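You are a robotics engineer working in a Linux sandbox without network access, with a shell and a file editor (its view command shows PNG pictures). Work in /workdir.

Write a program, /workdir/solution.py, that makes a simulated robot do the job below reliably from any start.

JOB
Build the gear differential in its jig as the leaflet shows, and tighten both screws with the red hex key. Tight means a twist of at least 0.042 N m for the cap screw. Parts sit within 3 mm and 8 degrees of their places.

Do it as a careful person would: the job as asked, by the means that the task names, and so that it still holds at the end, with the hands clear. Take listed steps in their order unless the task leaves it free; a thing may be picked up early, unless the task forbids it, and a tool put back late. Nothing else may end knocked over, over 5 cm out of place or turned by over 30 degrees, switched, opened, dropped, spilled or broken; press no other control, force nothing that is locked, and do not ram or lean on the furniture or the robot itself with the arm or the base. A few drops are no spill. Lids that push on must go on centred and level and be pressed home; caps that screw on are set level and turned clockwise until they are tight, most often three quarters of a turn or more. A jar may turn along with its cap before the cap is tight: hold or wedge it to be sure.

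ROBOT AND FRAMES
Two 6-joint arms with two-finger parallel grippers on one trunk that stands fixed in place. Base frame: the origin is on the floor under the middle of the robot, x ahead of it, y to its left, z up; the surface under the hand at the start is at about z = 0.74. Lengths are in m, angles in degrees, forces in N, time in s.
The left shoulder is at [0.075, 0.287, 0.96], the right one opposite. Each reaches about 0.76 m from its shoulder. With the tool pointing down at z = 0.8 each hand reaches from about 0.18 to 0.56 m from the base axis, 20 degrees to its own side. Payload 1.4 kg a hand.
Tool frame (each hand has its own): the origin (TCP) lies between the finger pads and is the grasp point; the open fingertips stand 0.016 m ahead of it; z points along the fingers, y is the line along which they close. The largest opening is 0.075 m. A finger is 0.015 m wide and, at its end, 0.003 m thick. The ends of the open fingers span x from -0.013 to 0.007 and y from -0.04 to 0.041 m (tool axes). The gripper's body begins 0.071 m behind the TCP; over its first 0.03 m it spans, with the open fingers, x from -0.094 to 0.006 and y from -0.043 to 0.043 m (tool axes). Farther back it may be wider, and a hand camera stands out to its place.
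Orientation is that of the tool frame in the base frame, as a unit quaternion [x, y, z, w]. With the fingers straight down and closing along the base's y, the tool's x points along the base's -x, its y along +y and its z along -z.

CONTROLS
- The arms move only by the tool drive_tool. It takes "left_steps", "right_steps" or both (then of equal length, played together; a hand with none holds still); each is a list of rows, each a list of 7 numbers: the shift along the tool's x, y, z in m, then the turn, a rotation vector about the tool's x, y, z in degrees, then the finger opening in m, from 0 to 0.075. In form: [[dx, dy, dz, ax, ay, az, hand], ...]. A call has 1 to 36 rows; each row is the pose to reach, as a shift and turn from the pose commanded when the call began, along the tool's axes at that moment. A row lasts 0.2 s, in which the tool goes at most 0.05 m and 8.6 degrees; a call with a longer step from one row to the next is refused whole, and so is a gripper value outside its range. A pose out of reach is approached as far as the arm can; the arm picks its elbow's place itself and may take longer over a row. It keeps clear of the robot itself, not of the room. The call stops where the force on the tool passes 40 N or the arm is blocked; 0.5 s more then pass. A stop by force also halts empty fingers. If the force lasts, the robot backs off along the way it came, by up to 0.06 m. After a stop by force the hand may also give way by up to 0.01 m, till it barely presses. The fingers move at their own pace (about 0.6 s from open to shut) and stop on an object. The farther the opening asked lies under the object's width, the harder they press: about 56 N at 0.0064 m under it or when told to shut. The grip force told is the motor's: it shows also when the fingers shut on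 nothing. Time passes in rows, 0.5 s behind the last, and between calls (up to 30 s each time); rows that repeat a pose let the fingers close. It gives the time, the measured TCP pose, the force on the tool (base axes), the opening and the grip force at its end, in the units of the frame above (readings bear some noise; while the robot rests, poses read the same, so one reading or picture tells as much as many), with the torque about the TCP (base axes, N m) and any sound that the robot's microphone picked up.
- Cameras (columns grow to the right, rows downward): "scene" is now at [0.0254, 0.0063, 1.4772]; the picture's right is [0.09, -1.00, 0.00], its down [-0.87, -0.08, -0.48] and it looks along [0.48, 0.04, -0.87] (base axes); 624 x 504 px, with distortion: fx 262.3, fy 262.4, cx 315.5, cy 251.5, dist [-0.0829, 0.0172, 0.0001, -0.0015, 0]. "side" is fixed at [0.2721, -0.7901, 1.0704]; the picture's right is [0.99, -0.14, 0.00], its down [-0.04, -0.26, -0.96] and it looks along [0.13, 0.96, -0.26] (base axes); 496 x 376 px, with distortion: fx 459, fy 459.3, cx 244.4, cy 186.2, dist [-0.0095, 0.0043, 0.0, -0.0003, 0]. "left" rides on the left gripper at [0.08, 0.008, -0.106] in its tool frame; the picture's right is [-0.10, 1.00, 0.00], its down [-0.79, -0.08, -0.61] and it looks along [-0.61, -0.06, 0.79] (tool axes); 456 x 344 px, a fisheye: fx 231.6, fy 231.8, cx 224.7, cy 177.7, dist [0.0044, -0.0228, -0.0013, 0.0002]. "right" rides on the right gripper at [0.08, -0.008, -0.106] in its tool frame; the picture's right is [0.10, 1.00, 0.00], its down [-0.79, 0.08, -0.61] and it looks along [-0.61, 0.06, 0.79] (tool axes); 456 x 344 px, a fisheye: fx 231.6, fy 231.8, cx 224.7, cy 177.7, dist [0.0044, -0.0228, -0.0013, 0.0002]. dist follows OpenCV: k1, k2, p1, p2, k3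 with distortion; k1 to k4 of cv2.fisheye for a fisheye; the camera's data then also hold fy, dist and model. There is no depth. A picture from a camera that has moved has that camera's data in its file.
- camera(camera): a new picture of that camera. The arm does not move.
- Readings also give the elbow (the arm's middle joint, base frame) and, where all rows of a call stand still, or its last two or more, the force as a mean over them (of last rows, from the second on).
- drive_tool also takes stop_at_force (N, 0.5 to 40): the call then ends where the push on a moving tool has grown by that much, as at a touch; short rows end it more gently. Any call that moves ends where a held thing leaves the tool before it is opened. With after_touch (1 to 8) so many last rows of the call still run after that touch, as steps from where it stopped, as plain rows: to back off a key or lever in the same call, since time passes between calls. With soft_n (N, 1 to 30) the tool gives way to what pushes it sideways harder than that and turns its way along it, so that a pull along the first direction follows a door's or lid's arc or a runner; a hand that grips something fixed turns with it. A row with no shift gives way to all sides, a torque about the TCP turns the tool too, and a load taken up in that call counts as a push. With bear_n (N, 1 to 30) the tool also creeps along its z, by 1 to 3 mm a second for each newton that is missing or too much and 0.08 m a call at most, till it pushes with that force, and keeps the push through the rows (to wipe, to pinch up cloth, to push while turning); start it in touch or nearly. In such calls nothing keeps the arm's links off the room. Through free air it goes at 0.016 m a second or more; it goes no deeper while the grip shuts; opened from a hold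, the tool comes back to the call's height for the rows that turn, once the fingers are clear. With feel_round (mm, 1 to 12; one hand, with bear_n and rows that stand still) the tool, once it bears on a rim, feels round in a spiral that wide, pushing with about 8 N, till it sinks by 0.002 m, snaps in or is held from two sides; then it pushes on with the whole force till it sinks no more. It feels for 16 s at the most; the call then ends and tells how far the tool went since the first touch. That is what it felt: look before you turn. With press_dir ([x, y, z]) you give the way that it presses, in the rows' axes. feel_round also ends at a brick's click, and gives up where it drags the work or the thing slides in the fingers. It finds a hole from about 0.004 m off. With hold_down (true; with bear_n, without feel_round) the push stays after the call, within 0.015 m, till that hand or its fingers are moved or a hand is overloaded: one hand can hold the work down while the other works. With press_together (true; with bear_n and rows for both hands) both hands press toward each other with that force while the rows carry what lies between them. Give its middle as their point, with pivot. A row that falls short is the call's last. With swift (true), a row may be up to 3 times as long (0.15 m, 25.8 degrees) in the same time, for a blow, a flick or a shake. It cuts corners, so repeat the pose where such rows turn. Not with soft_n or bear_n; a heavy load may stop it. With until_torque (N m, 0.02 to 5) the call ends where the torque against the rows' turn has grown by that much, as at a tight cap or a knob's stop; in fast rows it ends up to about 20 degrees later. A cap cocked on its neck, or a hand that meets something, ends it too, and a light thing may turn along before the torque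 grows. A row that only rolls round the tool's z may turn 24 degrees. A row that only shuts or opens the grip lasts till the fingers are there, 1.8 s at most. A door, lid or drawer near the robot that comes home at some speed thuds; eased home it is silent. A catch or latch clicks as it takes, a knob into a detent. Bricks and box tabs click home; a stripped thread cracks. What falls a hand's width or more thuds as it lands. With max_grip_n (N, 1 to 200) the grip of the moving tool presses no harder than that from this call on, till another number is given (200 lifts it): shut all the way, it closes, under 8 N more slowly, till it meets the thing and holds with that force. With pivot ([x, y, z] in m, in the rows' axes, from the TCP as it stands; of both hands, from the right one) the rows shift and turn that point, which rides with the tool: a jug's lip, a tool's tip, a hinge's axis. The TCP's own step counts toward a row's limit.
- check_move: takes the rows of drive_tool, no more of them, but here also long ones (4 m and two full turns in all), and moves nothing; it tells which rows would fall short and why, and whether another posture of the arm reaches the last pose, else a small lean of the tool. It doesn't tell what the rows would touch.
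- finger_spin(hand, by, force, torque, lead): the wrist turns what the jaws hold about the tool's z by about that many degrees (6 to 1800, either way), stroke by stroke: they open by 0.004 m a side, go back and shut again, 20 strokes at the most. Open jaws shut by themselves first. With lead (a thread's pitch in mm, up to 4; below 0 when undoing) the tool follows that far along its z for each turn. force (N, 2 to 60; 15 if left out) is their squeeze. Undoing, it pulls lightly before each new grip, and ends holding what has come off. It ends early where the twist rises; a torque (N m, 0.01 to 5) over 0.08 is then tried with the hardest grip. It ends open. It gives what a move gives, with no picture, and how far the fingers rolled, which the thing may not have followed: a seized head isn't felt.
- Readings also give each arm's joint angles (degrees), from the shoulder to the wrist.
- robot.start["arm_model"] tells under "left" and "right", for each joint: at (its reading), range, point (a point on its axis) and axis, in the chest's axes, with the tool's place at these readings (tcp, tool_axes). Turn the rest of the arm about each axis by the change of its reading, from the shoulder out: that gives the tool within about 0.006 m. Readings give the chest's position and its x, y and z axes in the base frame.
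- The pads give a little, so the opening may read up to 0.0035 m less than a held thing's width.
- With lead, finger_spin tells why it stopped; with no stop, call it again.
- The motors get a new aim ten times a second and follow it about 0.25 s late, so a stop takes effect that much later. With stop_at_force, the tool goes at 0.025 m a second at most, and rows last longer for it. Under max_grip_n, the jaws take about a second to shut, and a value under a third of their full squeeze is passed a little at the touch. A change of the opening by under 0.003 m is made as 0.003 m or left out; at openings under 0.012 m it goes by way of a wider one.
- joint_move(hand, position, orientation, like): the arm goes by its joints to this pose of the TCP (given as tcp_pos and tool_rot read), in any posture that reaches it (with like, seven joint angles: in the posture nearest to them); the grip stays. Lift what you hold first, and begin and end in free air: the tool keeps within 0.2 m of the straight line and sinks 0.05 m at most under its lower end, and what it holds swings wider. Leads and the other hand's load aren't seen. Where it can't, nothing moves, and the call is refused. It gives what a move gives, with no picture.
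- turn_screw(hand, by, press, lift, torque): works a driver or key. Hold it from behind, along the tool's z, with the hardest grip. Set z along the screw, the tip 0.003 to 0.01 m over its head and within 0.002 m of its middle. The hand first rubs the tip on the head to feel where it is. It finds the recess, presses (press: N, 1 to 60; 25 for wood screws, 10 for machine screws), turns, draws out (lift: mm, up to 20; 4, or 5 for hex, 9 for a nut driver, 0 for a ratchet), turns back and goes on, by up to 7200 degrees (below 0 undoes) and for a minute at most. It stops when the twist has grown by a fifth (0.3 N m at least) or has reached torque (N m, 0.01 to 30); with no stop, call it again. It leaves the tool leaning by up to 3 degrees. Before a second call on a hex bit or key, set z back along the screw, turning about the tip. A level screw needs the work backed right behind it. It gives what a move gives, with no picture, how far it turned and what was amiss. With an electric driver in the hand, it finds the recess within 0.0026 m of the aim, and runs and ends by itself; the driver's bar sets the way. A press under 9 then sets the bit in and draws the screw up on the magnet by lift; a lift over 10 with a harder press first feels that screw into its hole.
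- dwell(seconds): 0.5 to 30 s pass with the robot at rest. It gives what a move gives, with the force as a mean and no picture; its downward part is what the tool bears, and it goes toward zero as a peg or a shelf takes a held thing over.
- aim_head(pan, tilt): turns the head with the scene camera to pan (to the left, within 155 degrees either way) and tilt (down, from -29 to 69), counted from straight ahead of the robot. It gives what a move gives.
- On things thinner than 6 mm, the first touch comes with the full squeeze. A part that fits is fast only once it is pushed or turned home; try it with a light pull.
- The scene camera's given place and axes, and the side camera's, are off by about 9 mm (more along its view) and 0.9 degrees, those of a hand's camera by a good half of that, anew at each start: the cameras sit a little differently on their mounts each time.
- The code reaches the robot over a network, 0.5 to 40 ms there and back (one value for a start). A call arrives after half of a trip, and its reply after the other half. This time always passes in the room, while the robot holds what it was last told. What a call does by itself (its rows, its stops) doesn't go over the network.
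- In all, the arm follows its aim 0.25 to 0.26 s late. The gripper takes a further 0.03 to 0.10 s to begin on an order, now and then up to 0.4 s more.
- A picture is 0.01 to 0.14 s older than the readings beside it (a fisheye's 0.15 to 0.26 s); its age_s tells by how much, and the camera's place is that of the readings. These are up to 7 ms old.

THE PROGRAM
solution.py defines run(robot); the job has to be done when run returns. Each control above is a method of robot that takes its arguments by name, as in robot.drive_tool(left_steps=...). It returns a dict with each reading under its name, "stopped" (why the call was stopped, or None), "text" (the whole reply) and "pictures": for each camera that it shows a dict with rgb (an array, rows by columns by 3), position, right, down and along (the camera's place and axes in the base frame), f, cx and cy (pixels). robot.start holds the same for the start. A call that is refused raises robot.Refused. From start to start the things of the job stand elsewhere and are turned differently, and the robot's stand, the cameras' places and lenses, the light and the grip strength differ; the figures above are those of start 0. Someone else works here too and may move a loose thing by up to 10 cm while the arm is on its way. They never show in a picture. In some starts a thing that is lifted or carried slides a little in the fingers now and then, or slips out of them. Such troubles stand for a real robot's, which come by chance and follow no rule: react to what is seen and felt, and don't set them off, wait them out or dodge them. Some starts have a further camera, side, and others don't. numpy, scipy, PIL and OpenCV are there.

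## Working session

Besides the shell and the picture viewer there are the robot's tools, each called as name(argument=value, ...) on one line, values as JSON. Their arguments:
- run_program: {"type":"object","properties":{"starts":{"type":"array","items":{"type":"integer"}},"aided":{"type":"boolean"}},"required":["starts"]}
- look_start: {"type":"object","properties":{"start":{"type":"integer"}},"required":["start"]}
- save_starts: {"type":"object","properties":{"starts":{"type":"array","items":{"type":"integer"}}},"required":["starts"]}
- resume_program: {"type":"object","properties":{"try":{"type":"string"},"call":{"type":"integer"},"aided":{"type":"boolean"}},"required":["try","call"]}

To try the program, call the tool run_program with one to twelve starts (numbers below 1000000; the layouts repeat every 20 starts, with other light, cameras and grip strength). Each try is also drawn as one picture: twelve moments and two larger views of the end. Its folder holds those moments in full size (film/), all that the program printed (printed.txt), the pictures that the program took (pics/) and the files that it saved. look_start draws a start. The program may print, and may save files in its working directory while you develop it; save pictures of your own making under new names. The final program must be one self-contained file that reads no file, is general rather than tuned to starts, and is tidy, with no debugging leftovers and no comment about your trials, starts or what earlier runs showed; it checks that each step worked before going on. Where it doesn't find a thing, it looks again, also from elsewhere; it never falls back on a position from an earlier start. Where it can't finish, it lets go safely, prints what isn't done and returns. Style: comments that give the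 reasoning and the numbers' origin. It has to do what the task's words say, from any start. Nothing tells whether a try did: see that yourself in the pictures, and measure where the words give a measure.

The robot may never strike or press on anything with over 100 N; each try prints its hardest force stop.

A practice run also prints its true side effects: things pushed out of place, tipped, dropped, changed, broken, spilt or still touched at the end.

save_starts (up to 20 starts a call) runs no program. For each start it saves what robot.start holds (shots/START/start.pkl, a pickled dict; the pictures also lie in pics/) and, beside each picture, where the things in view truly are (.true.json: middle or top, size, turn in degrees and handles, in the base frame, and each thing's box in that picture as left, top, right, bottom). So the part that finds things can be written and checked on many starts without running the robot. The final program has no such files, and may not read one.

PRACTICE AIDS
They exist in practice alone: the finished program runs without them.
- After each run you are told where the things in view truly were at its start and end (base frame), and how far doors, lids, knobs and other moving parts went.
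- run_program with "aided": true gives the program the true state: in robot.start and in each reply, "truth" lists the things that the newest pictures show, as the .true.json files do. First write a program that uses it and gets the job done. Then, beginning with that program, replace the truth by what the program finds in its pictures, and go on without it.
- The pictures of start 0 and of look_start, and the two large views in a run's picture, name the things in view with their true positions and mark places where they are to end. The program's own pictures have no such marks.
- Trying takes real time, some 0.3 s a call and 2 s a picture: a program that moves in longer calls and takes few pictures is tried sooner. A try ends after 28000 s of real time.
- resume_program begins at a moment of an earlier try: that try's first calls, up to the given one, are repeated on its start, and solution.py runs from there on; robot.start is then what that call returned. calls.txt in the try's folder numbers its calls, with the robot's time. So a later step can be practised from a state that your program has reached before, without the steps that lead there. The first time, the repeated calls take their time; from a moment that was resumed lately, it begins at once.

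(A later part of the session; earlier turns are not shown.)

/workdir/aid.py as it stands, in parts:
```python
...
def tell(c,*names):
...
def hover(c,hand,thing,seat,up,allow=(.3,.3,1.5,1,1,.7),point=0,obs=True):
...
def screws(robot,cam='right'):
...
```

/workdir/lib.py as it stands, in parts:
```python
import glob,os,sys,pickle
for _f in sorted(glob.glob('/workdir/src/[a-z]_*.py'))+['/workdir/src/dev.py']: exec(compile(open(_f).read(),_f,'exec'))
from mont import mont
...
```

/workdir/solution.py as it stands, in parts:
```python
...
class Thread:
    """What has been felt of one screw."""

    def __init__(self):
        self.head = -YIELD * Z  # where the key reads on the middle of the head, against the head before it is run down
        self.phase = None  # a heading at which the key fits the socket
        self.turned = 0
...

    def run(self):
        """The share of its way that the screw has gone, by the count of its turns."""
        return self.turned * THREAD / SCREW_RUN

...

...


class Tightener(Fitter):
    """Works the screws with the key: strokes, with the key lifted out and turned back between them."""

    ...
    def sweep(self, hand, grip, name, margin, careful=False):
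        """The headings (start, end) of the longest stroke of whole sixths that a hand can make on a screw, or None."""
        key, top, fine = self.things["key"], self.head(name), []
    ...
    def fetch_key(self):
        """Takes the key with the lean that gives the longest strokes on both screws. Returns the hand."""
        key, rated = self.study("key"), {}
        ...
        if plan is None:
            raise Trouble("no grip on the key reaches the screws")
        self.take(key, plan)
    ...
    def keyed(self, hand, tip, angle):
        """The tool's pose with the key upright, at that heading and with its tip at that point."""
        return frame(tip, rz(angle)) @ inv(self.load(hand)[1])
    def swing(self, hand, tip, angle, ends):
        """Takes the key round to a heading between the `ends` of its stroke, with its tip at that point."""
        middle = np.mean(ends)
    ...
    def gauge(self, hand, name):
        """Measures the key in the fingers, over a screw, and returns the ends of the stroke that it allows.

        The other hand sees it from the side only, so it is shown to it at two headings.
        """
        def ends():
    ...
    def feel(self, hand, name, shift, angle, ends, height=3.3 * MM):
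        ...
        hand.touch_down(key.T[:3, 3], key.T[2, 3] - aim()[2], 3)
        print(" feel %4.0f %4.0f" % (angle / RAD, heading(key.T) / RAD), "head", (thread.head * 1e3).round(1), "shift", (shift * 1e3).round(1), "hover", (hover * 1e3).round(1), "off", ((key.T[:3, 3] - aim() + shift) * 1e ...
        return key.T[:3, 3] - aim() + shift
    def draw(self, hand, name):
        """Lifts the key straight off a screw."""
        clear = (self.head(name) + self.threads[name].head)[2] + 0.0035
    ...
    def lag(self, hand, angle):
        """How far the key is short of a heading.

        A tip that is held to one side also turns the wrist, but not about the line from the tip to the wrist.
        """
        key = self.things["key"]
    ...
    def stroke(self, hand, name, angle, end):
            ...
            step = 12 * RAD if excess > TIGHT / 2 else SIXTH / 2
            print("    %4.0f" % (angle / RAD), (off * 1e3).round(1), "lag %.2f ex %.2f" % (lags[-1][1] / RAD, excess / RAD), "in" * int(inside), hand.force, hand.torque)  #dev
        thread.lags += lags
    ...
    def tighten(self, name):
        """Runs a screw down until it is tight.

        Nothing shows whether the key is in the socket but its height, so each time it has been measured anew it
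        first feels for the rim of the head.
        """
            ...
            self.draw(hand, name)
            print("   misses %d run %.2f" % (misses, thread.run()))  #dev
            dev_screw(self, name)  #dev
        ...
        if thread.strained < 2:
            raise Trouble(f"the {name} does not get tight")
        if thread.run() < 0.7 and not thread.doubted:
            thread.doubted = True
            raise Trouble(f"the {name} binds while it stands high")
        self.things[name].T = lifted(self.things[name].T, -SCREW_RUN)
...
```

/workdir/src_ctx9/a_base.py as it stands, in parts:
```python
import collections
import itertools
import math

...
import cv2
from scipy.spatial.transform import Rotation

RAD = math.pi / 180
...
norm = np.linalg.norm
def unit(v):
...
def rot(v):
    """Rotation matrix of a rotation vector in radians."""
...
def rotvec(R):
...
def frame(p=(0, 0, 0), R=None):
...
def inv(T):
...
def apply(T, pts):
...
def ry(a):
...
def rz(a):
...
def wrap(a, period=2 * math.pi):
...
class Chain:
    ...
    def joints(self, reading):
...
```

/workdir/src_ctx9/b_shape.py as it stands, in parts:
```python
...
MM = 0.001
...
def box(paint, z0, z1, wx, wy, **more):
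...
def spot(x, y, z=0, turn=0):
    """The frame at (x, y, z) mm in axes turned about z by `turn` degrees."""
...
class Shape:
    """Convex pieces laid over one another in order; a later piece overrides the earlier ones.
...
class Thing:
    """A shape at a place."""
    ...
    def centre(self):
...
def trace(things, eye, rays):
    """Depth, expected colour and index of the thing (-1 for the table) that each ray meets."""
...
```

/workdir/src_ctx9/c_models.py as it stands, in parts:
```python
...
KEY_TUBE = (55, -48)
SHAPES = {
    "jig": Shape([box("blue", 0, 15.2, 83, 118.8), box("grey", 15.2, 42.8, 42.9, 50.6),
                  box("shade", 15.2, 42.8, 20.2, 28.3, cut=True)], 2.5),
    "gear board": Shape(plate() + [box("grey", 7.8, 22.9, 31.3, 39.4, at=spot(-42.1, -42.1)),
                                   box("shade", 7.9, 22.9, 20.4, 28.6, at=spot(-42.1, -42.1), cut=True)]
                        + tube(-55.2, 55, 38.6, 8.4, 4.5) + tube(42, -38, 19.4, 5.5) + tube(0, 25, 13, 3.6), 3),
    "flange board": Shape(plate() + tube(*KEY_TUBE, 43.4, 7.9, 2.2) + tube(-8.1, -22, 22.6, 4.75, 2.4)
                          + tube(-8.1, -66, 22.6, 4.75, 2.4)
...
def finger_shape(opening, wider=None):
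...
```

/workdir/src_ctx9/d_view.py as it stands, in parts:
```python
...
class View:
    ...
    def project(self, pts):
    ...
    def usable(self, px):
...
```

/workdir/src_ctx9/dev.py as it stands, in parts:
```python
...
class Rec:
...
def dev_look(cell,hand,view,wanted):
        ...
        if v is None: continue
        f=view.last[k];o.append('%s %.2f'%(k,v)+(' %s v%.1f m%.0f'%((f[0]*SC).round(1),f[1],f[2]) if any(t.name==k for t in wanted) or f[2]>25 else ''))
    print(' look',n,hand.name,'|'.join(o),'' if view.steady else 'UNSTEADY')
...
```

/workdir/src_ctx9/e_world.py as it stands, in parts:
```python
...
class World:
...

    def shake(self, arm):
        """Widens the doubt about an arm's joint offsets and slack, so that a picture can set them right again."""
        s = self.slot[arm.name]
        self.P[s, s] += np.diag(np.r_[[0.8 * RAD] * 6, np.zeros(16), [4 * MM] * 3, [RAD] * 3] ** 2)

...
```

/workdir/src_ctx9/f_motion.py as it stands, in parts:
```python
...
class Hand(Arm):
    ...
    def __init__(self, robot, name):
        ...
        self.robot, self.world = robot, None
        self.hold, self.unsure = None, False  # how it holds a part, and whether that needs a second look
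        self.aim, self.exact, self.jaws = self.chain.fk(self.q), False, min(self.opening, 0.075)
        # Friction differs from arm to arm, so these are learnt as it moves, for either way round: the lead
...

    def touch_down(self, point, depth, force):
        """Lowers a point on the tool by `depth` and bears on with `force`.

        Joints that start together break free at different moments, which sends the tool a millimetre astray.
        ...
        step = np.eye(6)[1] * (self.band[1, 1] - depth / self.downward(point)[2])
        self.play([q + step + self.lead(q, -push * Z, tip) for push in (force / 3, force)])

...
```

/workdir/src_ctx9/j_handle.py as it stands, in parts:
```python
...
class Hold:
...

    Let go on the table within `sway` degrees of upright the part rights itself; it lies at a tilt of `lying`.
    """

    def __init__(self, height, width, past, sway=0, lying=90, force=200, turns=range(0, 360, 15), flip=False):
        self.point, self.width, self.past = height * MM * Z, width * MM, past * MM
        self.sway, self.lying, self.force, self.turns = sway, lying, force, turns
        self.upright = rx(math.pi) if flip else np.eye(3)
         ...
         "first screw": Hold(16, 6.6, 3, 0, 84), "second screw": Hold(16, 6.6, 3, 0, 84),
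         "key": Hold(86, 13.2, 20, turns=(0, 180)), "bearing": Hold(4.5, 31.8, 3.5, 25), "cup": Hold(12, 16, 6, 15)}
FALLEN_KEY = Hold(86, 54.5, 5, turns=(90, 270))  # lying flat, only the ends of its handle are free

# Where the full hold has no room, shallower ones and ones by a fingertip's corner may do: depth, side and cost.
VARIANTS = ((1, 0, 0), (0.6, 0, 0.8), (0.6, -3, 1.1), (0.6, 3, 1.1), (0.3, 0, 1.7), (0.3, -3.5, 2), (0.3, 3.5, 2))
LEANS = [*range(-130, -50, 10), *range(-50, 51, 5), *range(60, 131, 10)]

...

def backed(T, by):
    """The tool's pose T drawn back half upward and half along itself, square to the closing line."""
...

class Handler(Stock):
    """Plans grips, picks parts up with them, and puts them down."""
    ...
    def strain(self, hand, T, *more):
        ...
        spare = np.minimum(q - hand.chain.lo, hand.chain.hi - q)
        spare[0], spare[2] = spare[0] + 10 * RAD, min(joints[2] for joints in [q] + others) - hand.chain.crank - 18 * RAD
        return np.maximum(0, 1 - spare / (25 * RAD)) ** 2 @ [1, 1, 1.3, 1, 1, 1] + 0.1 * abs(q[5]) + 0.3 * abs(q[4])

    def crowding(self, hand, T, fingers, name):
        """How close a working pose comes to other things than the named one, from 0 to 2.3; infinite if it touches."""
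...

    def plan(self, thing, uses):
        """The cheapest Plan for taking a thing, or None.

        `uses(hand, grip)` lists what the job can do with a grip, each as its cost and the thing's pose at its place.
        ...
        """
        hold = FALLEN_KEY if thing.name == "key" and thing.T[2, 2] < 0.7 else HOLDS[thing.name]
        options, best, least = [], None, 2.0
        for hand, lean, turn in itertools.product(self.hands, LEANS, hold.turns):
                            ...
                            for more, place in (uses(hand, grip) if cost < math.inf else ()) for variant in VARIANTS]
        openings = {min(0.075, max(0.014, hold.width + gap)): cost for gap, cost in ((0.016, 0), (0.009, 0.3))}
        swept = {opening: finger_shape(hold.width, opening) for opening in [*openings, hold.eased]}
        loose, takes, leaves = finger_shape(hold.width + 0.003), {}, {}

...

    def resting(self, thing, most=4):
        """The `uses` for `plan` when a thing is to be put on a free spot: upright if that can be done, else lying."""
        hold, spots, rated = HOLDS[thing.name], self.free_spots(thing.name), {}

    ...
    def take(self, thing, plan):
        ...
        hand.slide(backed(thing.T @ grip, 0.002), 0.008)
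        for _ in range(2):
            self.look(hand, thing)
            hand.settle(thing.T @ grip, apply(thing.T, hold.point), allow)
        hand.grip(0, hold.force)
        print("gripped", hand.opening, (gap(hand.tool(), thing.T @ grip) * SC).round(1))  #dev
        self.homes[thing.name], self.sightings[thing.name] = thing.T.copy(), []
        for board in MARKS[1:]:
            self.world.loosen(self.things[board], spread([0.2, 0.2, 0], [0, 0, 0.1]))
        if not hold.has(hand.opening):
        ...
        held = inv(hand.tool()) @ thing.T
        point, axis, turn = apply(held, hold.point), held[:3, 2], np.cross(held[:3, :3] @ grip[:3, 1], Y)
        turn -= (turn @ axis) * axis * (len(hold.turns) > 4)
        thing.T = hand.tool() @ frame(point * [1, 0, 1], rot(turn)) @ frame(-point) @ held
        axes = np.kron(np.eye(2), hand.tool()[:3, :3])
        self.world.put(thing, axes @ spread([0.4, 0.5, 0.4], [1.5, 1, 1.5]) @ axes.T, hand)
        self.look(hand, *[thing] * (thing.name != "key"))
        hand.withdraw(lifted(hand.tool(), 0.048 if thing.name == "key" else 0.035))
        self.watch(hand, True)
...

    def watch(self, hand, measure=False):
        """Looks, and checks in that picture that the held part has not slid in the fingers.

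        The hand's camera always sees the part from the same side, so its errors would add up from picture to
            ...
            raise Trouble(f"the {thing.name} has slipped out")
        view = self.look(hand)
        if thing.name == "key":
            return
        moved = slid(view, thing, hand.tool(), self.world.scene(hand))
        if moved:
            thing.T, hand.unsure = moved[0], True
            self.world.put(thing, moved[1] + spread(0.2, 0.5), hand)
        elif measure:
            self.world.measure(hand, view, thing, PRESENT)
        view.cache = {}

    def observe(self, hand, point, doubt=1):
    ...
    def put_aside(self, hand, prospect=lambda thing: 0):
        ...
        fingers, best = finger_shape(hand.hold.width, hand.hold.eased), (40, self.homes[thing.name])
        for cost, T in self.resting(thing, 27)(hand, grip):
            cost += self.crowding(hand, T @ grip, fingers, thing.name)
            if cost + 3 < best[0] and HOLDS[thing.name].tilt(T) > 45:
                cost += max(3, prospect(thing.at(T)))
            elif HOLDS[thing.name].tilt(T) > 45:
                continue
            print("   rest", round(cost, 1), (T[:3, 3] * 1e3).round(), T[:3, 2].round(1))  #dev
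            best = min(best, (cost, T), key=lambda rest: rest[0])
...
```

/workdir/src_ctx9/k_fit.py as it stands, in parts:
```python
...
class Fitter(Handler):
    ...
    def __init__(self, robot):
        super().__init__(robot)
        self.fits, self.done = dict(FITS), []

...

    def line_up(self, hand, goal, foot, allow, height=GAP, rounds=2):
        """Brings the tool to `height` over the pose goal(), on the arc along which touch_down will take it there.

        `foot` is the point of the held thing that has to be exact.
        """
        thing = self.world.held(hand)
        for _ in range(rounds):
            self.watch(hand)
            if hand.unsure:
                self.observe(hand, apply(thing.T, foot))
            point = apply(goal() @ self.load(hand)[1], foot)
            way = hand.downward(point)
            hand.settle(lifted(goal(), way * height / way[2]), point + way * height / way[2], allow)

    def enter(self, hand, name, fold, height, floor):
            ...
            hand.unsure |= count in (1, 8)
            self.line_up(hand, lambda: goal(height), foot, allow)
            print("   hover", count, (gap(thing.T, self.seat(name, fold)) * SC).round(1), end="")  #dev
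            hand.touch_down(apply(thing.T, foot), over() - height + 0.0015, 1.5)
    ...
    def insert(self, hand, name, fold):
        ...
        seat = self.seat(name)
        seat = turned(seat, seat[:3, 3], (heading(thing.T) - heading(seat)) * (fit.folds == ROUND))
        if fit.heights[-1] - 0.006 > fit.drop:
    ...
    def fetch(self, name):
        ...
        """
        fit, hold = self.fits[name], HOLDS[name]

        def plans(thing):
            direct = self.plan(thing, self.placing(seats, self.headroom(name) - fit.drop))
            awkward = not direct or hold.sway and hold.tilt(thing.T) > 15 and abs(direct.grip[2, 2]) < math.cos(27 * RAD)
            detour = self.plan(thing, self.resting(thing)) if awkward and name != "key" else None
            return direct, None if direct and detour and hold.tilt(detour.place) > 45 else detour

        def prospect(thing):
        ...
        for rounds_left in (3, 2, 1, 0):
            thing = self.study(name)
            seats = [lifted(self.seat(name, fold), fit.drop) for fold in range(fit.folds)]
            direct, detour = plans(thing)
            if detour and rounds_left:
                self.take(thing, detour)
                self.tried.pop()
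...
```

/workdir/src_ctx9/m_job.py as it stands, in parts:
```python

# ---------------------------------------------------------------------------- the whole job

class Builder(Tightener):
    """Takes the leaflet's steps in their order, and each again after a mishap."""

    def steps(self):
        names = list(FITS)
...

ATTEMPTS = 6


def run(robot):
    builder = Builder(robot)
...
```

```bash
cd /workdir; python3 - <<'EOF'
import re
def sub(f,a,b,n=1):
    s=open(f).read(); assert s.count(a)>=1,(f,a); assert n!=1 or s.count(a)==1,(f,a,s.count(a)); open(f,'w').write(s.replace(a,b))
sub('src/a_base.py','from scipy.spatial.transform import Rotation','from scipy.ndimage import gaussian_filter\nfrom scipy.spatial.transform import Rotation')
sub('src/a_base.py','import collections\n','import collections\nimport copy\n')
sub('src/e_world.py','def shake(self, arm):','def shake(self, arm, size=1.0):')
sub('src/e_world.py','[4 * MM] * 3, [RAD] * 3] ** 2)','[4 * MM] * 3, [RAD] * 3] ** 2) * size ** 2')
sub('src/f_motion.py','''    def touch_down(self, point, depth, force):
        """Lowers a point on the tool by `depth` and bears on with `force`.
''','''    def touch_down(self, point, depth, force, wait=0):
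        """Lowers a point on the tool by `depth` and bears on with `force`, for `wait` more rows.
''')
sub('src/f_motion.py','for push in (force / 3, force)])','for push in [force / 3] + [force] * (1 + wait)])')
sub('src/f_motion.py','''        self.hold, self.unsure = None, False  # how it holds a part, and whether that needs a second look
''','''        # How it holds a part, whether that needs a second look, and its last picture of that part.
        self.hold, self.unsure, self.seen = None, False, None
''')
f='src/j_handle.py'
sub(f,'''    Let go on the table within `sway` degrees of upright the part rights itself; it lies at a tilt of `lying`.
    """

    def __init__(self, height, width, past, sway=0, lying=90, force=200, turns=range(0, 360, 15), flip=False):
        self.point, self.width, self.past = height * MM * Z, width * MM, past * MM
''','''    Let go on the table within `sway` degrees of upright the part rights itself (below 0: it can't stand); it lies
    at a tilt of `lying`. A part that the closing jaws turn square is `span` wide before.
    """

    def __init__(self, height, width, past, sway=0, lying=90, force=200, turns=range(0, 360, 15), flip=False, span=0):
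        self.point, self.width, self.past, self.span = height * MM * Z, width * MM, past * MM, max(span, width) * MM
''')
sub(f,'''"key": Hold(86, 13.2, 20, turns=(0, 180))''','''"key": Hold(86, 13.2, 20, -9, turns=(0, 180))''')
sub(f,'''FALLEN_KEY = Hold(86, 54.5, 5, turns=(90, 270))  # lying flat, only the ends of its handle are free
''','''TWISTED_KEY = Hold(86, 13.2, 20, -9, turns=(-15, 15, 165, 195), span=29)  # it turns freely in its holder
FALLEN_KEY = Hold(86, 54.5, 5, -9, turns=(90, 270))  # lying flat, only the ends of its handle are free
SHANK = Hold(6, 3.4, 4, -9, 45, flip=True)  # a screw that stands on its head is let go aslant, so that it topples
HANDLE = Shape([box("red", 77, 95.4, 57.3, 16)], 6)  # the key's handle with a margin round it
''')
sub(f,'''def backed(T, by):''','''def hold_for(thing):
    if thing.name == "key" and thing.T[2, 2] < 0.7:
        return FALLEN_KEY
    return SHANK if thing.name in SCREWS and thing.T[2, 2] < -0.7 else HOLDS[thing.name]


def backed(T, by):''')
sub(f,'''class Handler(Stock):''','''def crept(view, earlier, key, hand):
    """The key's pose and its covariance if it has slid between the pads since an earlier picture, else None.

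    Little but the plain handle shows, so the two pictures' redness is matched there, not its edges.
    """
    px = np.stack(np.indices(view.free.shape)[::-1], -1)[::2, ::2].reshape(-1, 2).astype(float)
    px, tool, pivot = px[view.usable(px)], hand.tool(), apply(key.T, hand.hold.point)
    rays = view.rays(px)
    depth, _, which = trace([Thing("handle", HANDLE, key.T), hand.body()[0]], view.T[:3, 3], rays)
    px, pts = px[which == 0], (view.T[:3, 3] + depth[:, None] * rays)[which == 0]
    if len(px) < 30:
        return None
    ways = np.broadcast_arrays(tool[:3, 0], tool[:3, 2], np.cross(tool[:3, 1], pts - pivot))
    flow = np.stack([view.project(pts + 1e-5 * way) - px for way in ways], -1) / 1e-5

    def redness(picture, at):
        red, green, _ = picture.sample(at[None], 1.2)[0].T
        return ((red - green) / (red + green + 20)).clip(0.1, 0.45)

    d, before, info = np.zeros(3), redness(earlier, px), np.diag(np.array([2 * MM, 2 * MM, 4 * RAD]) ** -2)
    for _ in range(12):
        at = px + flow @ d
        slope = np.stack([redness(view, at + step) - redness(view, at - step) for step in 0.5 * np.eye(2)], -1)
        J, r = np.einsum("ni,nij->nj", slope, flow), before - redness(view, at)
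        w = 1 / (1 + (r / 0.04) ** 2) / 0.03 ** 2
        d += np.linalg.solve(J.T @ (J * w[:, None]) + info, J.T @ (w * r) - info @ d)
    if np.mean((flow @ d) ** 2) > 0.6 ** 2: print("   crept %.2f" % np.mean((flow @ d) ** 2) ** 0.5, (d * [1e3, 1e3, 57.3]).round(1), len(px))  #dev
    # Changing light shifts the match by up to 0.8 pixels.
    if np.mean((flow @ d) ** 2) < 1.3 ** 2:
        return None
    T = frame(pivot + tool[:3, :3] @ [d[0], 0, d[1]], rot(d[2] * tool[:3, 1])) @ frame(-pivot) @ key.T
    return T, sliding(key, tool, hand.hold.point) * 0.4 ** 2


class Handler(Stock):''')
sub(f,'''        spare[0], spare[2] = spare[0] + 10 * RAD, min(joints[2] for joints in [q] + others) - hand.chain.crank - 18 * RAD
        return np.maximum(0, 1 - spare / (25 * RAD)) ** 2 @ [1, 1, 1.3, 1, 1, 1] + 0.1 * abs(q[5]) + 0.3 * abs(q[4])
''','''        spare[0], spare[2] = spare[0] + 10 * RAD, min(joints[2] for joints in [q] + others) - hand.chain.crank - 18 * RAD
        shaky = (max(0, SHAKY + 6 * RAD - q[2] + hand.chain.crank) / (4 * RAD)) ** 2
        return np.maximum(0, 1 - spare / (25 * RAD)) ** 2 @ [1, 1, 1.3, 1, 1, 1] + 0.1 * abs(q[5]) + 0.3 * abs(q[4]) + shaky
''')
sub(f,'''LEANS = [''','''SHAKY = 24 * RAD  # with its elbow bent by less, the arm does not come to rest after a small step
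LEANS = [''')
sub(f,'''    def plan(self, thing, uses):
        """The cheapest Plan for taking a thing, or None.
''','''    def plan(self, thing, hold, uses):
        """The cheapest Plan for taking a thing with a hold, or None.
''')
sub(f,'''        hold = FALLEN_KEY if thing.name == "key" and thing.T[2, 2] < 0.7 else HOLDS[thing.name]
        options''','''        options''')
sub(f,'max(0.014, hold.width + gap))','max(0.014, hold.span + gap))')
sub(f,'finger_shape(hold.width + 0.003), {}, {}','finger_shape(hold.span + 0.003), {}, {}')
sub(f,'''    def resting(self, thing, most=4):''','''    def resting(self, thing, hold, most=4):''')
sub(f,'hold, spots, rated = HOLDS[thing.name], self.free_spots(thing.name), {}','spots, rated = self.free_spots(thing.name), {}')
sub(f,'''        hand.grip(0, hold.force)
        print("gripped"''','''        if thing.name in SCREWS and abs(thing.T[2, 2]) < 0.7:
            # Fingertips a millimetre too high would squeeze a lying screw out downward, so they go down to the table.
            hand.touch_down(thing.centre(), lowest(hand.body()[0]) - lowest(thing), 1)
        hand.grip(0, hold.force)
        print("gripped"''')
sub(f,'''        point, axis, turn = apply(held, hold.point), held[:3, 2], np.cross(held[:3, :3] @ grip[:3, 1], Y)
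        turn -= (turn @ axis) * axis * (len(hold.turns) > 4)
''','''        point, axis, square = apply(held, hold.point), held[:3, 2], len(hold.turns) <= 4
        turn = np.cross(held[:3, :3] @ (grip[:3, 1].round() if square else grip[:3, 1]), Y)
        turn -= (turn @ axis) * axis * (not square)
''')
sub(f,'''        self.look(hand, *[thing] * (thing.name != "key"))
''','''        hand.seen = self.look(hand, *[thing] * (thing.name != "key"))
''')
sub(f,'''    def watch(self, hand, measure=False):
        """Looks, and checks in that picture that the held part has not slid in the fingers.
''','''    def watch(self, hand, measure=False, view=None):
        """Checks in a picture, by default a new one, that the held part has not slid in the fingers.
''')
sub(f,'''        view = self.look(hand)
        if thing.name == "key":
            return
        moved = slid(view, thing, hand.tool(), self.world.scene(hand))
        if moved:
            thing.T, hand.unsure = moved[0], True
            self.world.put(thing, moved[1] + spread(0.2, 0.5), hand)
        elif measure:
            self.world.measure(hand, view, thing, PRESENT)
        view.cache = {}
''','''        view = view or self.look(hand)
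        view.T, key = hand.tool() @ hand.eye(), thing.name == "key"
        moved = crept(view, hand.seen, thing, hand) if key else slid(view, thing, hand.tool(), self.world.scene(hand))
        if moved:
            thing.T, hand.unsure = moved[0], True
            self.world.put(thing, moved[1] + spread(0.2, 0.5), hand)
        elif measure and not key:
            self.world.measure(hand, view, thing, PRESENT)
        view.cache, hand.seen = {}, view
''')
sub(f,'self.resting(thing, 27)(hand, grip)','self.resting(thing, hand.hold, 27)(hand, grip)')
sub(f,'''            if cost + 3 < best[0] and HOLDS[thing.name].tilt(T) > 45:
                cost += max(3, prospect(thing.at(T)))
            elif HOLDS[thing.name].tilt(T) > 45:
                continue
''','''            if hand.hold.tilt(T) > 55:
                cost += max(3, prospect(thing.at(T)) if cost + 3 < best[0] else 0)
''')
f='src/k_fit.py'
sub(f,'self.fits, self.done = dict(FITS), []','self.fits, self.done = copy.deepcopy(FITS), []')
sub(f,'''    def line_up(self, hand, goal, foot, allow, height=GAP, rounds=2):
        """Brings the tool to `height` over the pose goal(), on the arc along which touch_down will take it there.

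        `foot` is the point of the held thing that has to be exact.
        """
        thing = self.world.held(hand)
        for _ in range(rounds):
            self.watch(hand)
            if hand.unsure:
                self.observe(hand, apply(thing.T, foot))
            point = apply(goal() @ self.load(hand)[1], foot)
            way = hand.downward(point)
            hand.settle(lifted(goal(), way * height / way[2]), point + way * height / way[2], allow)
''','''    def hover(self, hand, goal, foot, allow, height):
        """Brings the tool to `height` over the pose `goal`, on the arc along which touch_down will take it there.

        `foot` is the point of the held thing that has to be exact.
        """
        point = apply(goal @ self.load(hand)[1], foot)
        way = hand.downward(point)
        hand.settle(lifted(goal, way * height / way[2]), point + way * height / way[2], allow)
''')
sub(f,'''            self.line_up(hand, lambda: goal(height), foot, allow)
''','''            for _ in range(2):
                self.watch(hand)
                if hand.unsure:
                    self.observe(hand, apply(thing.T, foot))
                    if hand.follow([goal(height + GAP)])[0, 2] - hand.chain.crank < SHAKY - 2 * RAD:
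                        raise Trouble(f"the {name} sits askew in the fingers, and the arm would have to stretch too far")
                self.hover(hand, goal(height), foot, allow, GAP)
''')
sub(f,'''(fit.folds == ROUND))''','''(fit.folds in (1, ROUND)))''')
sub(f,'''        fit, hold = self.fits[name], HOLDS[name]

        def plans(thing):
            direct = self.plan(thing, self.placing(seats, self.headroom(name) - fit.drop))
            awkward = not direct or hold.sway and hold.tilt(thing.T) > 15 and abs(direct.grip[2, 2]) < math.cos(27 * RAD)
            detour = self.plan(thing, self.resting(thing)) if awkward and name != "key" else None
            return direct, None if direct and detour and hold.tilt(detour.place) > 45 else detour
''','''        fit = self.fits[name]

        def plans(thing):
            hold = hold_for(thing)
            direct = None if hold is SHANK else self.plan(thing, hold, self.placing(seats, self.headroom(name) - fit.drop))
            awkward = not direct or hold.sway > 0 and hold.tilt(thing.T) > 15 and abs(direct.grip[2, 2]) < math.cos(27 * RAD)
            detour = self.plan(thing, hold, self.resting(thing, hold)) if awkward and hold is not HOLDS["key"] else None
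            return direct, None if direct and detour and hold.tilt(detour.place) > 45 else detour
''')
sub(f,'''            thing = self.study(name)
            seats =''','''            thing = self.study(name)
            if name in SCREWS:
                # One that was picked up lying is held from the side, where a finger would meet the ring first.
                fit.drop = 2.5 * MM * (thing.T[2, 2] < 0.7)
            seats =''')
f='src/m_job.py'
sub(f,'''ATTEMPTS = 6


def run''','''def run''')
sub(f,'''the whole job

class''','''the whole job

ATTEMPTS = 6  # at each step


class''')
sub('src/dev.py',"f=view.last[k];o.append","f=view.last[k] or (np.zeros(6),0,0);o.append")
EOF
cat > src/l_key.py <<'EOF'


# ---------------------------------------------------------------------------- tightening

SCREW_RUN = 4.5 * MM  # from the start of its thread to tight
THREAD = 0.7 * MM / (2 * math.pi)  # advance per radian
SOCKET = 2.7 * MM  # its depth
SIXTH = 60 * RAD  # the key fits the socket again after this turn,
PLAY = 9 * RAD  # give or take this
# The wrist gives by a degree for each 0.175 N m, and that lag is read more surely than the torque. This much of
# it, twice running, is four times the twist that is asked for and a third of what the thread bears.
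TIGHT = 1.1 * RAD


class Thread:
    """What has been felt of one screw.

    No camera shows its socket, so `odds` tells how likely each of the PLACES is for its middle, against where the
    screw is thought to be, together with each of the PHASES as a heading at which the key fits it.
    """

    PLACES = 0.25 * MM * (np.stack(np.indices((25, 25)), -1) - 12)
    PHASES = np.arange(30) * 2 * RAD

    def __init__(self):
        self.odds = self.near(np.zeros(2), 0.4 * MM) * np.ones(len(self.PHASES))
        self.top, self.felt = 0, False  # the head's height against its first; whether it has been felt lately
        self.drift = np.zeros(3)  # how far from its aim the key tends to land
        self.turned = 0
        self.lags = []  # (heading, lag) of the turning key; a loose screw leaves only the arm's own friction
        self.strained = 0  # how often in a row the lag has been that of a tight screw
        self.doubted = False

    def run(self):
        """The share of its way that the screw has gone, by the count of its turns."""
        return self.turned * THREAD / SCREW_RUN

    def usual(self, angle):
        near = [lag for at, lag in self.lags if abs(wrap(at - angle)) < 16 * RAD]
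        return min(np.median(near), 0.8 * RAD) if len(near) > 2 else 0.3 * RAD

    def near(self, place, width):
        return np.exp(-0.5 * (norm(self.PLACES - place[:2], axis=-1, keepdims=True) / width) ** 2)

    def suits(self, angle):
        return 1 / (1 + (wrap(self.PHASES - angle, SIXTH) / PLAY) ** 6)

    def blurred(self, mm, degrees):
        odds = gaussian_filter(self.odds, (4 * mm, 4 * mm, degrees / 2), mode=("constant", "constant", "wrap"))
        return odds / odds.sum() + 0.02 * self.near(np.zeros(2), 1.2 * MM) / 4300

    def offer(self, ends):
        """The heading and the shift at which the key is likeliest to go in, with a long stroke ahead of it."""
        angles = ends[0] + 4 * RAD - (ends[0] + 4 * RAD - self.PHASES) % SIXTH
        worth = self.blurred(0.6, 4) @ self.suits(self.PHASES[:, None]) * (angles - ends[1] + 1.5 * SIXTH)
        i, j, k = np.unravel_index(worth.argmax(), worth.shape)
        return angles[k], np.r_[self.PLACES[i, j], 0]

    def missed(self, off, angle):
        """Takes in that the key stayed on the head. The socket would have taken it from about 0.7 mm off."""
        self.odds = self.blurred(0.1, 0) * (1 - 0.85 * self.near(off, 0.6 * MM) * self.suits(angle))
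        self.top += off[2] * (0.7 if off[2] > 0 else 0.25)

    def entered(self, off, angle):
        self.odds = self.blurred(0.1, 0) * self.near(off, 0.35 * MM) * self.suits(angle)
        self.top += 0.3 * (off[2] + SOCKET)

    def followed(self, start, end):
        """Takes in a stroke. A loose screw mostly goes with the key as it sat; else it trails by the play."""
        odds = np.roll(self.blurred(0.2, 2), round((end - start) / self.PHASES[1]), -1)
        trailing = np.exp(-0.5 * (wrap(self.PHASES - end - PLAY, SIXTH) / (3 * RAD)) ** 2)
        self.odds = 0.79 * odds + odds.sum(-1, keepdims=True) * (0.15 * trailing / trailing.sum() + 0.06 / len(trailing))


class Tightener(Fitter):
    """Works the screws with the key: strokes, with the key lifted out and turned back between them."""

    def __init__(self, robot):
        super().__init__(robot)
        self.threads = {name: Thread() for name in SCREWS}
        self.planned = {}  # the stroke on each screw that the key was taken for

    def head(self, name):
        """The top of a screw, as far as it has been run down."""
        return apply(self.seat(name), SHAPES["screw"].hi * Z) + self.threads[name].top * Z

    def sweep(self, hand, grip, name, margin, careful=False):
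        """The headings (start, end) of the longest stroke of whole sixths that a hand can make on a screw, or None."""
        top, fine = self.head(name), []
        for angle in np.arange(0, 360, 5) * RAD:
            low, high = (hand.joints_for(frame(top + up * Z, rz(angle)) @ grip, margin) for up in (-0.003, 0.008))
            fine.append(low is not None and high is not None and abs(low[4]) < 70 * RAD
                        and min(low[2], high[2]) - hand.chain.crank > SHAKY + margin / 2
                        and (not careful or self.room(hand, low, None, None, ("key", "left", "right"), 0.007) > 0.005))
        count, first = max((len(list(itertools.takewhile(bool, (fine * 2)[i:i + 72]))), i) for i in range(72))
        middle, half = (first + (count - 1) / 2) * 5 * RAD - RAD, (count - 2) // 12 * SIXTH / 2
        return (middle + half, middle - half) if half > 0 else None

    def key_hand(self):
        return self.world.grips["key"][0] if "key" in self.world.grips else None

    def berth(self, hand, grip, taken):
        """The best way to put the key back that was `taken` at a pose: its cost, and its turn as a fold of its seat.

        The pictures can't tell the handle's ends apart, so the seat may be counted from the other one.
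        """
        ways, half = [], 0.5 * (math.cos(heading(taken) - heading(self.seat("key"))) < 0)
        for twist in (0, 15, -15):
            T = lifted(self.seat("key", half + twist / 360), self.fits["key"].drop) @ grip
            ways.append((self.strain(hand, lifted(T, 0.028), T, lifted(T, 0.045)) + abs(twist) / 30, half + twist / 360))
        return min(ways)

    def fetch_key(self):
        """Takes the key with the lean that gives the longest strokes on both screws. Returns the hand."""
        key, rated = self.study("key"), {}
        if "key" not in self.fits:
            board = self.things["flange board"]
            self.fits["key"] = Fit(board.name, spot(*KEY_TUBE, 7.9) @ frame(R=rz(heading(key.T) - heading(board.T))), 1, [35.5], 10)
        if key.T[2, 2] < 0.7:
            self.put_in("key")
            key = self.study("key")

        def lengths(hand, grip):
            """The strokes on both screws, then those with a wider margin and the key a little askew."""
            way = hand, *grip[2, :3].round(3)
            if way not in rated:
                rated[way] = [-np.diff(self.sweep(hand, grip @ frame(R=ry(askew * RAD)), name, margin * RAD) or (0, 0))[0]
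                              for askew, margin in ((0, 5), (-4, 8), (4, 8)) for name in SCREWS]
            return rated[way]

        def uses(hand, grip):
            twist = wrap(math.atan2(-grip[0, 1], grip[1, 1]), math.pi)
            square = frame(R=rz(-twist)) @ grip
            cost, fold = self.berth(hand, square, key.T)
            if cost < math.inf and all(lengths(hand, square)[:2]):
                cost += 3 * abs(twist) + sum(1.5 / max(length, 0.5) for length in lengths(hand, square))
                yield cost, lifted(self.seat("key", fold), self.fits["key"].drop) @ square @ inv(grip)

        plans = [plan for plan in (self.plan(key, hold, uses) for hold in (HOLDS["key"], TWISTED_KEY)) if plan]
        if not plans:
            raise Trouble("no grip on the key reaches the screws")
        plan = min(plans, key=lambda plan: plan.cost)
        self.planned = dict(zip(SCREWS, lengths(plan.hand, plan.grip)))
        print("strokes", np.round(np.array(lengths(plan.hand, plan.grip)) / RAD), [round(p.cost, 1) for p in plans], plan.hold is TWISTED_KEY)  #dev
        self.take(key, plan)
        return plan.hand

    def return_key(self):
        hand = self.key_hand()
        if hand:
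            self.insert(hand, "key", self.berth(hand, inv(self.load(hand)[1]), self.homes["key"])[1])
            self.inspect(hand, "key")
        elif not self.sits(self.study("key")):
            self.put_in("key")

    def keyed(self, hand, tip, angle):
        """The tool's pose with the key upright, at that heading and with its tip at that point."""
        return frame(tip, rz(angle)) @ inv(self.load(hand)[1])

    def swing(self, hand, tip, angle, ends):
        """Takes the key round to a heading between the `ends` of its stroke, with its tip at that point."""
        middle = np.mean(ends)
        angles = np.linspace(middle + wrap(heading(self.things["key"].T) - middle), angle, 30)
        poses = [self.keyed(hand, tip, between) for between in angles]
        # After a slide in the fingers, the present heading may be out of reach for an upright key.
        poses = itertools.dropwhile(lambda T: T is not poses[-1] and hand.joints_for(T, 1.5 * RAD) is None, poses)
        hand.glide(hand.follow(list(poses)), 0.04)

    def gauge(self, hand, name):
        """Measures the key in the fingers, over a screw, and returns the ends of the stroke that it allows.

        The other hand sees it from the side only, so it is shown to it at two headings.
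        """
        def ends():
            found = self.sweep(hand, inv(self.load(hand)[1]), name, 4.5 * RAD, True)
            if not found or found[0] - found[1] < min(2 * SIXTH, self.planned[name] - SIXTH) - RAD:
                self.return_key()
                raise Trouble(f"the key, as it sat in the fingers, had no room to turn the {name}")
            return found

        tip, stroke = self.head(name) + 0.009 * Z, ends()
        low, high = (self.keyed(hand, tip + up * Z, np.mean(stroke)) for up in (0, 0.025))
        if norm(self.things["key"].T[:3, 3] - tip) > 0.03:
            self.park(self.other(hand))
            self.travel(hand, low if hand.joints_for(high, SHAKY / 4) is None else high)
            self.watch(hand)
            hand.slide(self.keyed(hand, tip, np.mean(stroke)), 0.01)
        else:
            self.swing(hand, tip, np.mean(stroke), stroke)
        self.observe(hand, tip + 0.03 * Z)
        stroke = ends()
        self.swing(hand, tip, stroke[0], stroke)
        self.observe(hand, tip + 0.03 * Z, 0.1)
        print("sweep", name, hand.name, np.round(np.array(stroke) / RAD))  #dev
        return stroke

    def feel(self, hand, name, shift, angle, ends, height=2.2 * MM):
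        """Sets the key down on a screw, off its middle by `shift`, from `height` over it.

        Returns where its tip then is against the head, and its heading; or None if it has slid in the fingers.
        The readings miss how the arm gives under a push, by 1 to 2 mm, so a picture has to tell.
        """
        key, thread, world = self.things["key"], self.threads[name], self.world
        self.swing(hand, self.head(name) + shift + (height + 0.003) * Z, angle, ends)
        self.watch(hand)
        if hand.unsure:
            return None
        aim = self.head(name) + shift - thread.drift
        self.hover(hand, self.keyed(hand, aim, angle), np.zeros(3), np.r_[0.25 * MM, 0.25 * MM, 0.7 * MM, RAD, RAD, 2 * RAD], height)
        over = key.T[:3, 3] - aim  #dev
        hand.touch_down(key.T[:3, 3], key.T[2, 3] - aim[2] + 1.8 * MM, 3, 2)
        read = key.T[:3, 3] - self.head(name)  #dev
        before = world.state()
        world.shake(hand, 0.25)
        self.unsettle(0.2)
        view = self.look(hand)
        off, facing = key.T[:3, 3] - self.head(name), heading(key.T)
        world.restore(before)
        self.watch(hand, view=view)
        print(" feel %4.0f %4.0f" % (angle / RAD, (angle + wrap(facing - angle)) / RAD), "top %.1f" % (thread.top * 1e3), "shift", (shift * 1e3).round(1), "hover", (over * 1e3).round(1), "read", (read * 1e3).round(1), "off", (off * 1e3).round(1), "drift", (thread.drift * 1e3).round(1))  #dev
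        return None if hand.unsure else (off, facing)

    def draw(self, hand, name, clear=0.002):
        """Lifts the key straight off a screw."""
        clear += self.head(name)[2]
        for _ in range(3):
            if self.things["key"].T[2, 3] < clear:
                hand.slide(lifted(hand.tool(), clear + 0.0025 - self.things["key"].T[2, 3]), 0.004, False)

    def lag(self, hand, angle):
        """How far the key is short of a heading.

        A tip that is held to one side also turns the wrist, but not about the line from the tip to the wrist.
        """
        key = self.things["key"]
        line = apply(hand.tool(), -hand.chain.tip) - key.T[:3, 3]
        return rotvec(key.T[:3, :3] @ rz(-angle)) @ line / line[2]

    def stroke(self, hand, name, off, angle, end):
        """Turns the key, in the socket at `off` from the head, from one heading to another or until the screw is tight.

        Returns whether it stayed in the socket.
        """
        key, thread = self.things["key"], self.threads[name]
        start, depth = heading(key.T), key.T[2, 3] - self.head(name)[2]
        step, inside, lags = SIXTH / 2, True, []
        while inside and thread.strained < 2 and angle > end + RAD:
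            step = angle - end if angle - step < end + 8 * RAD else step
            tip = np.r_[(self.head(name) + off)[:2], key.T[2, 3]]
            hand.press_round(self.keyed(hand, tip, angle), tip, 0, -step, 4)
            angle, thread.turned, thread.top = angle - step, thread.turned + step, thread.top - THREAD * step
            moved = key.T[:3, 3] - self.head(name) - np.r_[off[:2], depth]
            # The arm's errors change by up to 5 mm along a stroke.
            inside = abs(moved[2] - 0.3 * MM) < 1.9 * MM and norm(moved[:2]) < 8 * MM
            lags.append((angle, self.lag(hand, angle)))
            # A screw that can't be down yet has to resist twice as hard to count as tight.
            excess = (lags[-1][1] - thread.usual(angle)) / (1 if thread.run() > 0.7 else 2)
            thread.strained = thread.strained + 1 if excess > TIGHT else 0
            step = 12 * RAD if excess > TIGHT / 2 else SIXTH / 2
            print("    %4.0f" % (angle / RAD), (moved * 1e3).round(1), "lag %.2f ex %.2f" % (lags[-1][1] / RAD, excess / RAD), "in" * int(inside), hand.force, hand.torque)  #dev
        thread.lags += lags
        thread.followed(start, heading(key.T))
        # The twist is taken off before the key is drawn, or it would lift the case with it.
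        back = 2 * RAD + 3 * np.clip(self.lag(hand, angle), 0, 2.5 * RAD) + PLAY * (thread.strained > 0)
        hand.press_round(hand.tool(), key.T[:3, 3], 0, back, 0)
        self.unsettle(0.2 if thread.strained == 0 else 1.5)
        return inside

    def release(self, hand, name):
        """Draws the key from a tight screw, at first by less than the case sits in the jig, as it may stick there."""
        key, world = self.things["key"], self.world
        for wiggle in (6, -12, 15, 0):
            self.draw(hand, name, 0.004)
            view, before = self.picture(hand), world.state()
            self.steady(hand, view, [self.things[mark] for mark in MARKS])
            score, ring, _ = self.appraise(self.things["ring"], [view])
            stuck = score > 0.3 and ring.centre()[2] > self.things["ring"].centre()[2] + 2.4 * MM
            world.restore(before)
            if not stuck:
                return
            print("   STUCK")  #dev
            hand.touch_down(key.T[:3, 3], key.T[2, 3] - self.head(name)[2] + SOCKET, 3)
            hand.press_round(hand.tool(), key.T[:3, 3], 0, wiggle * RAD, 1)
            hand.stir(key.T[:3, 3], 1.5, 0)
        raise Trouble(f"the key sticks in the {name}")

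    def tighten(self, name):
        """Runs a screw down until it is tight.

        Nothing shows whether the key is in the socket but its height, so it first feels for the rim of the head.
        """
        hand, thread = self.key_hand() or self.fetch_key(), self.threads[name]
        thread.strained = misses = patience = 0
        most = max(thread.run(), 0.85) + 0.25
        while thread.strained < 2:
            self.draw(hand, name)
            if misses > 36 or thread.run() > most:
                raise Trouble(f"the {name} does not get tight")
            if hand.unsure or patience <= 0:
                ends, patience = self.gauge(hand, name), 9
                thread.odds = thread.blurred(0.5, 1)
            angle, shift = thread.offer(ends)
            if not thread.felt:
                thread.top = -min(thread.run(), 1) * SCREW_RUN
                shift = 1.8 * MM * unit((self.head(name) - self.things["ring"].centre()) * [1, 1, 0])
            landed = self.feel(hand, name, shift, angle, ends, 2.2 * MM if thread.felt else 4 * MM)
            misses, patience = misses + 1, patience - 1
            if not landed:
                continue
            off, facing = landed
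            if off[2] < -SOCKET - 1.1 * MM or off[2] < -SOCKET / 2 and norm(off[:2]) > 2.8 * MM:
                # It went down beside the head.
                thread.felt, patience = False, 0 if norm(off[:2]) < 3.5 * MM else patience
            elif not thread.felt:
                thread.top, thread.felt = thread.top + max(-1.5 * MM, off[2]), True
            elif off[2] > -SOCKET / 2:
                thread.missed(off, facing)
                thread.drift[:2] += 0.25 * (off - shift)[:2].clip(-MM, MM)
                thread.drift, thread.felt = thread.drift.clip(-MM, MM), patience > 0
            else:
                thread.entered(off, facing)
                thread.felt = self.stroke(hand, name, off, angle, ends[1] - 2 * RAD)
                misses, patience = (0, 6) if thread.felt else (misses, 0)
            print("   misses %d run %.2f" % (misses, thread.run()))  #dev
            dev_screw(self, name)  #dev
        self.release(hand, name)
        hand.withdraw(lifted(hand.tool(), 0.025))
        if thread.run() < 0.7 and not thread.doubted:
            thread.doubted, thread.felt = True, False
            raise Trouble(f"the {name} binds while it stands high")
        self.things[name].T = lifted(self.things[name].T, -SCREW_RUN)
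EOF
./build.sh go.py; cat lib.py t23.py mk.sh
```

```text
import glob,os,sys,pickle
for _f in sorted(glob.glob('/workdir/src/[a-z]_*.py'))+['/workdir/src/dev.py']: exec(compile(open(_f).read(),_f,'exec'))
from mont import mont
def overlay(v,things,others=(),k=2,box=None,gamma=1):
    im=v.rgb[:,:,::-1].copy()
    if gamma!=1: im=((im/255.)**gamma*255).astype(np.uint8)
    x0,y0,x1,y1=box if box is not None else (0,0,im.shape[1],im.shape[0])
    M=np.array([[k,0,-k*x0+(k-1)/2],[0,k,-k*y0+(k-1)/2]],float)
    im=cv2.warpAffine(im,M,(int((x1-x0)*k),int((y1-y0)*k)),flags=cv2.INTER_CUBIC)
    for t in things:
        e=Edges(v,t,list(others)+list(things),most=3000)
        for p,n in zip(e.px@M[:,:2].T+M[:,2],e.n):
            d=np.array([n[1],-n[0]])*0.8
            cv2.line(im,tuple(np.int32((p-d)*16)),tuple(np.int32((p+d)*16)),(255,0,255),1,cv2.LINE_AA,4)
    return im
def around(v,p,r):
    c=v.project(np.array(p,float));w=r/norm(p-v.T[:3,3])*v.f[0];return (c[0]-w,c[1]-w,c[0]+w,c[1]+w)
def crop(v,things,p,r,size=300,others=(),gamma=1):
    b=around(v,p,r);return cv2.resize(overlay(v,things,others,size/(b[2]-b[0]),b,gamma),(size,size))
from ds import *
from lib import _tm
from tr import truth
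class R:
    pass
def cell(s):
    r=R();r.start=pickle.load(open('shots/%d/start.pkl'%s,'rb'));c=Builder(r)
    for h in c.hands: h.q=h.joints_for(pointing([.25,math.copysign(.42,h.chain.base[1]),.98]))
    k=[i for i,x in enumerate(RUNS) if int(x[-2:])%20==s];T=truth(s)
    if k: T=dataset(RUNS[k[0]])[0]
    ns={v:k for k,v in TRUE_NAME.items()}
    for t in T:
        if 'leaflet' in t['name']: c.walls=[Thing('leaflet',Shape([Block("white", [(x, y, z) for z, front in ((0, -5), (280, 110)) for x, y in ((front, -220), (220, -220), (220, 220), (front, 220))])],20),frame([t['centre'][0]-.096,t['centre'][1],TABLE],rz((t['yaw']+90)*RAD)))]
        for m in MARKS:
            if m in t['name']: c.world.put(Thing(m,SHAPES[m],frame([*t['centre'][:2],TABLE],rz((t['yaw']+90)*RAD))),spread(1,1))
    if k: al=dev_load('/tmp/found%d.pkl'%k[0])
    else: al=[Thing(ns[t['name']],SHAPES[ns[t['name']]],frame(t['centre'],rz(t['yaw']*RAD)@rx(t['tilt']*RAD))@frame(-SHAPES[ns[t['name']]].mid)) for t in T if t['name'] in ns]
    for th in sorted(al,key=lambda t:-t.T[2,2]):
        n=[n for n in KIND if KIND[n]==th.name and n not in c.things]
        if th.name=='sun' and th.T[2,2]<-.5: n=n[-1:]
        c.world.put(Thing(n[0],th.shape,th.T),spread(1,1))
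    c.table=np.array([[.1,-.6],[.8,-.6],[.8,.6],[.1,.6]])
    for n in KIND:
        if n not in c.things and n in HOLDS and all(m in c.things for m in MARKS):
            t=Thing(n,SHAPES[KIND[n]],frame([.3,0,.8],HOLDS[n].upright));t.T=lifted(t.T,np.r_[c.free_spots(n)[0][:2]-t.centre()[:2],TABLE-lowest(t)]);c.world.put(t,spread(1,1))
    return c
if __name__=='__main__':
  for s in map(int,sys.argv[1:]):
    c=cell(s)
    if 'jig' not in c.things: continue
    o=[]
    for name,fit in FITS.items():
        t0=_tm.time()
        if name in c.things:
            th=c.things[name];seats=[lifted(c.seat(name,f),fit.drop) for f in range(fit.folds)]
            f=c.plan(th,c.placing(seats,c.headroom(name)-fit.drop))
            o.append('%s/%d '%(name[:7],math.acos(np.clip(th.T[2,2],-1,1))/RAD)+('NONE' if f is None else '%s%.1f L%d%s'%(f[1].name[0],f[0],round(math.acos(min(1,abs(f[2][2,2])))/RAD),'*'*int(norm(apply(inv(f[2]),HOLDS[name].point)-[0,0,.016-HOLDS[name].past])>1e-4)))+' %.0fs'%(_tm.time()-t0))
        c.world.put(Thing(name,SHAPES[KIND[name]],c.seat(name)),spread(1,1));c.done.append(name)
    print(s,(c.things['jig'].T[:2,3]*1e3).round(),' | '.join(o),flush=True)
export OMP_NUM_THREADS=1 OPENBLAS_NUM_THREADS=1
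(python3 t26.py $1 > /tmp/m1.txt 2>&1 & python3 t26.py $2 > /tmp/m2.txt 2>&1; wait); cat /tmp/m1.txt /tmp/m2.txt | grep -E "####|sweep|trying|Error|Trouble:|== cup|incomplete|route.* -[0-9][0-9]\." | sed 's/ screw//; s/; trying again//' | cut -c1-150 | tr '\n' ' ' | sed 's/####/\n/g' | cut -c1-330
```

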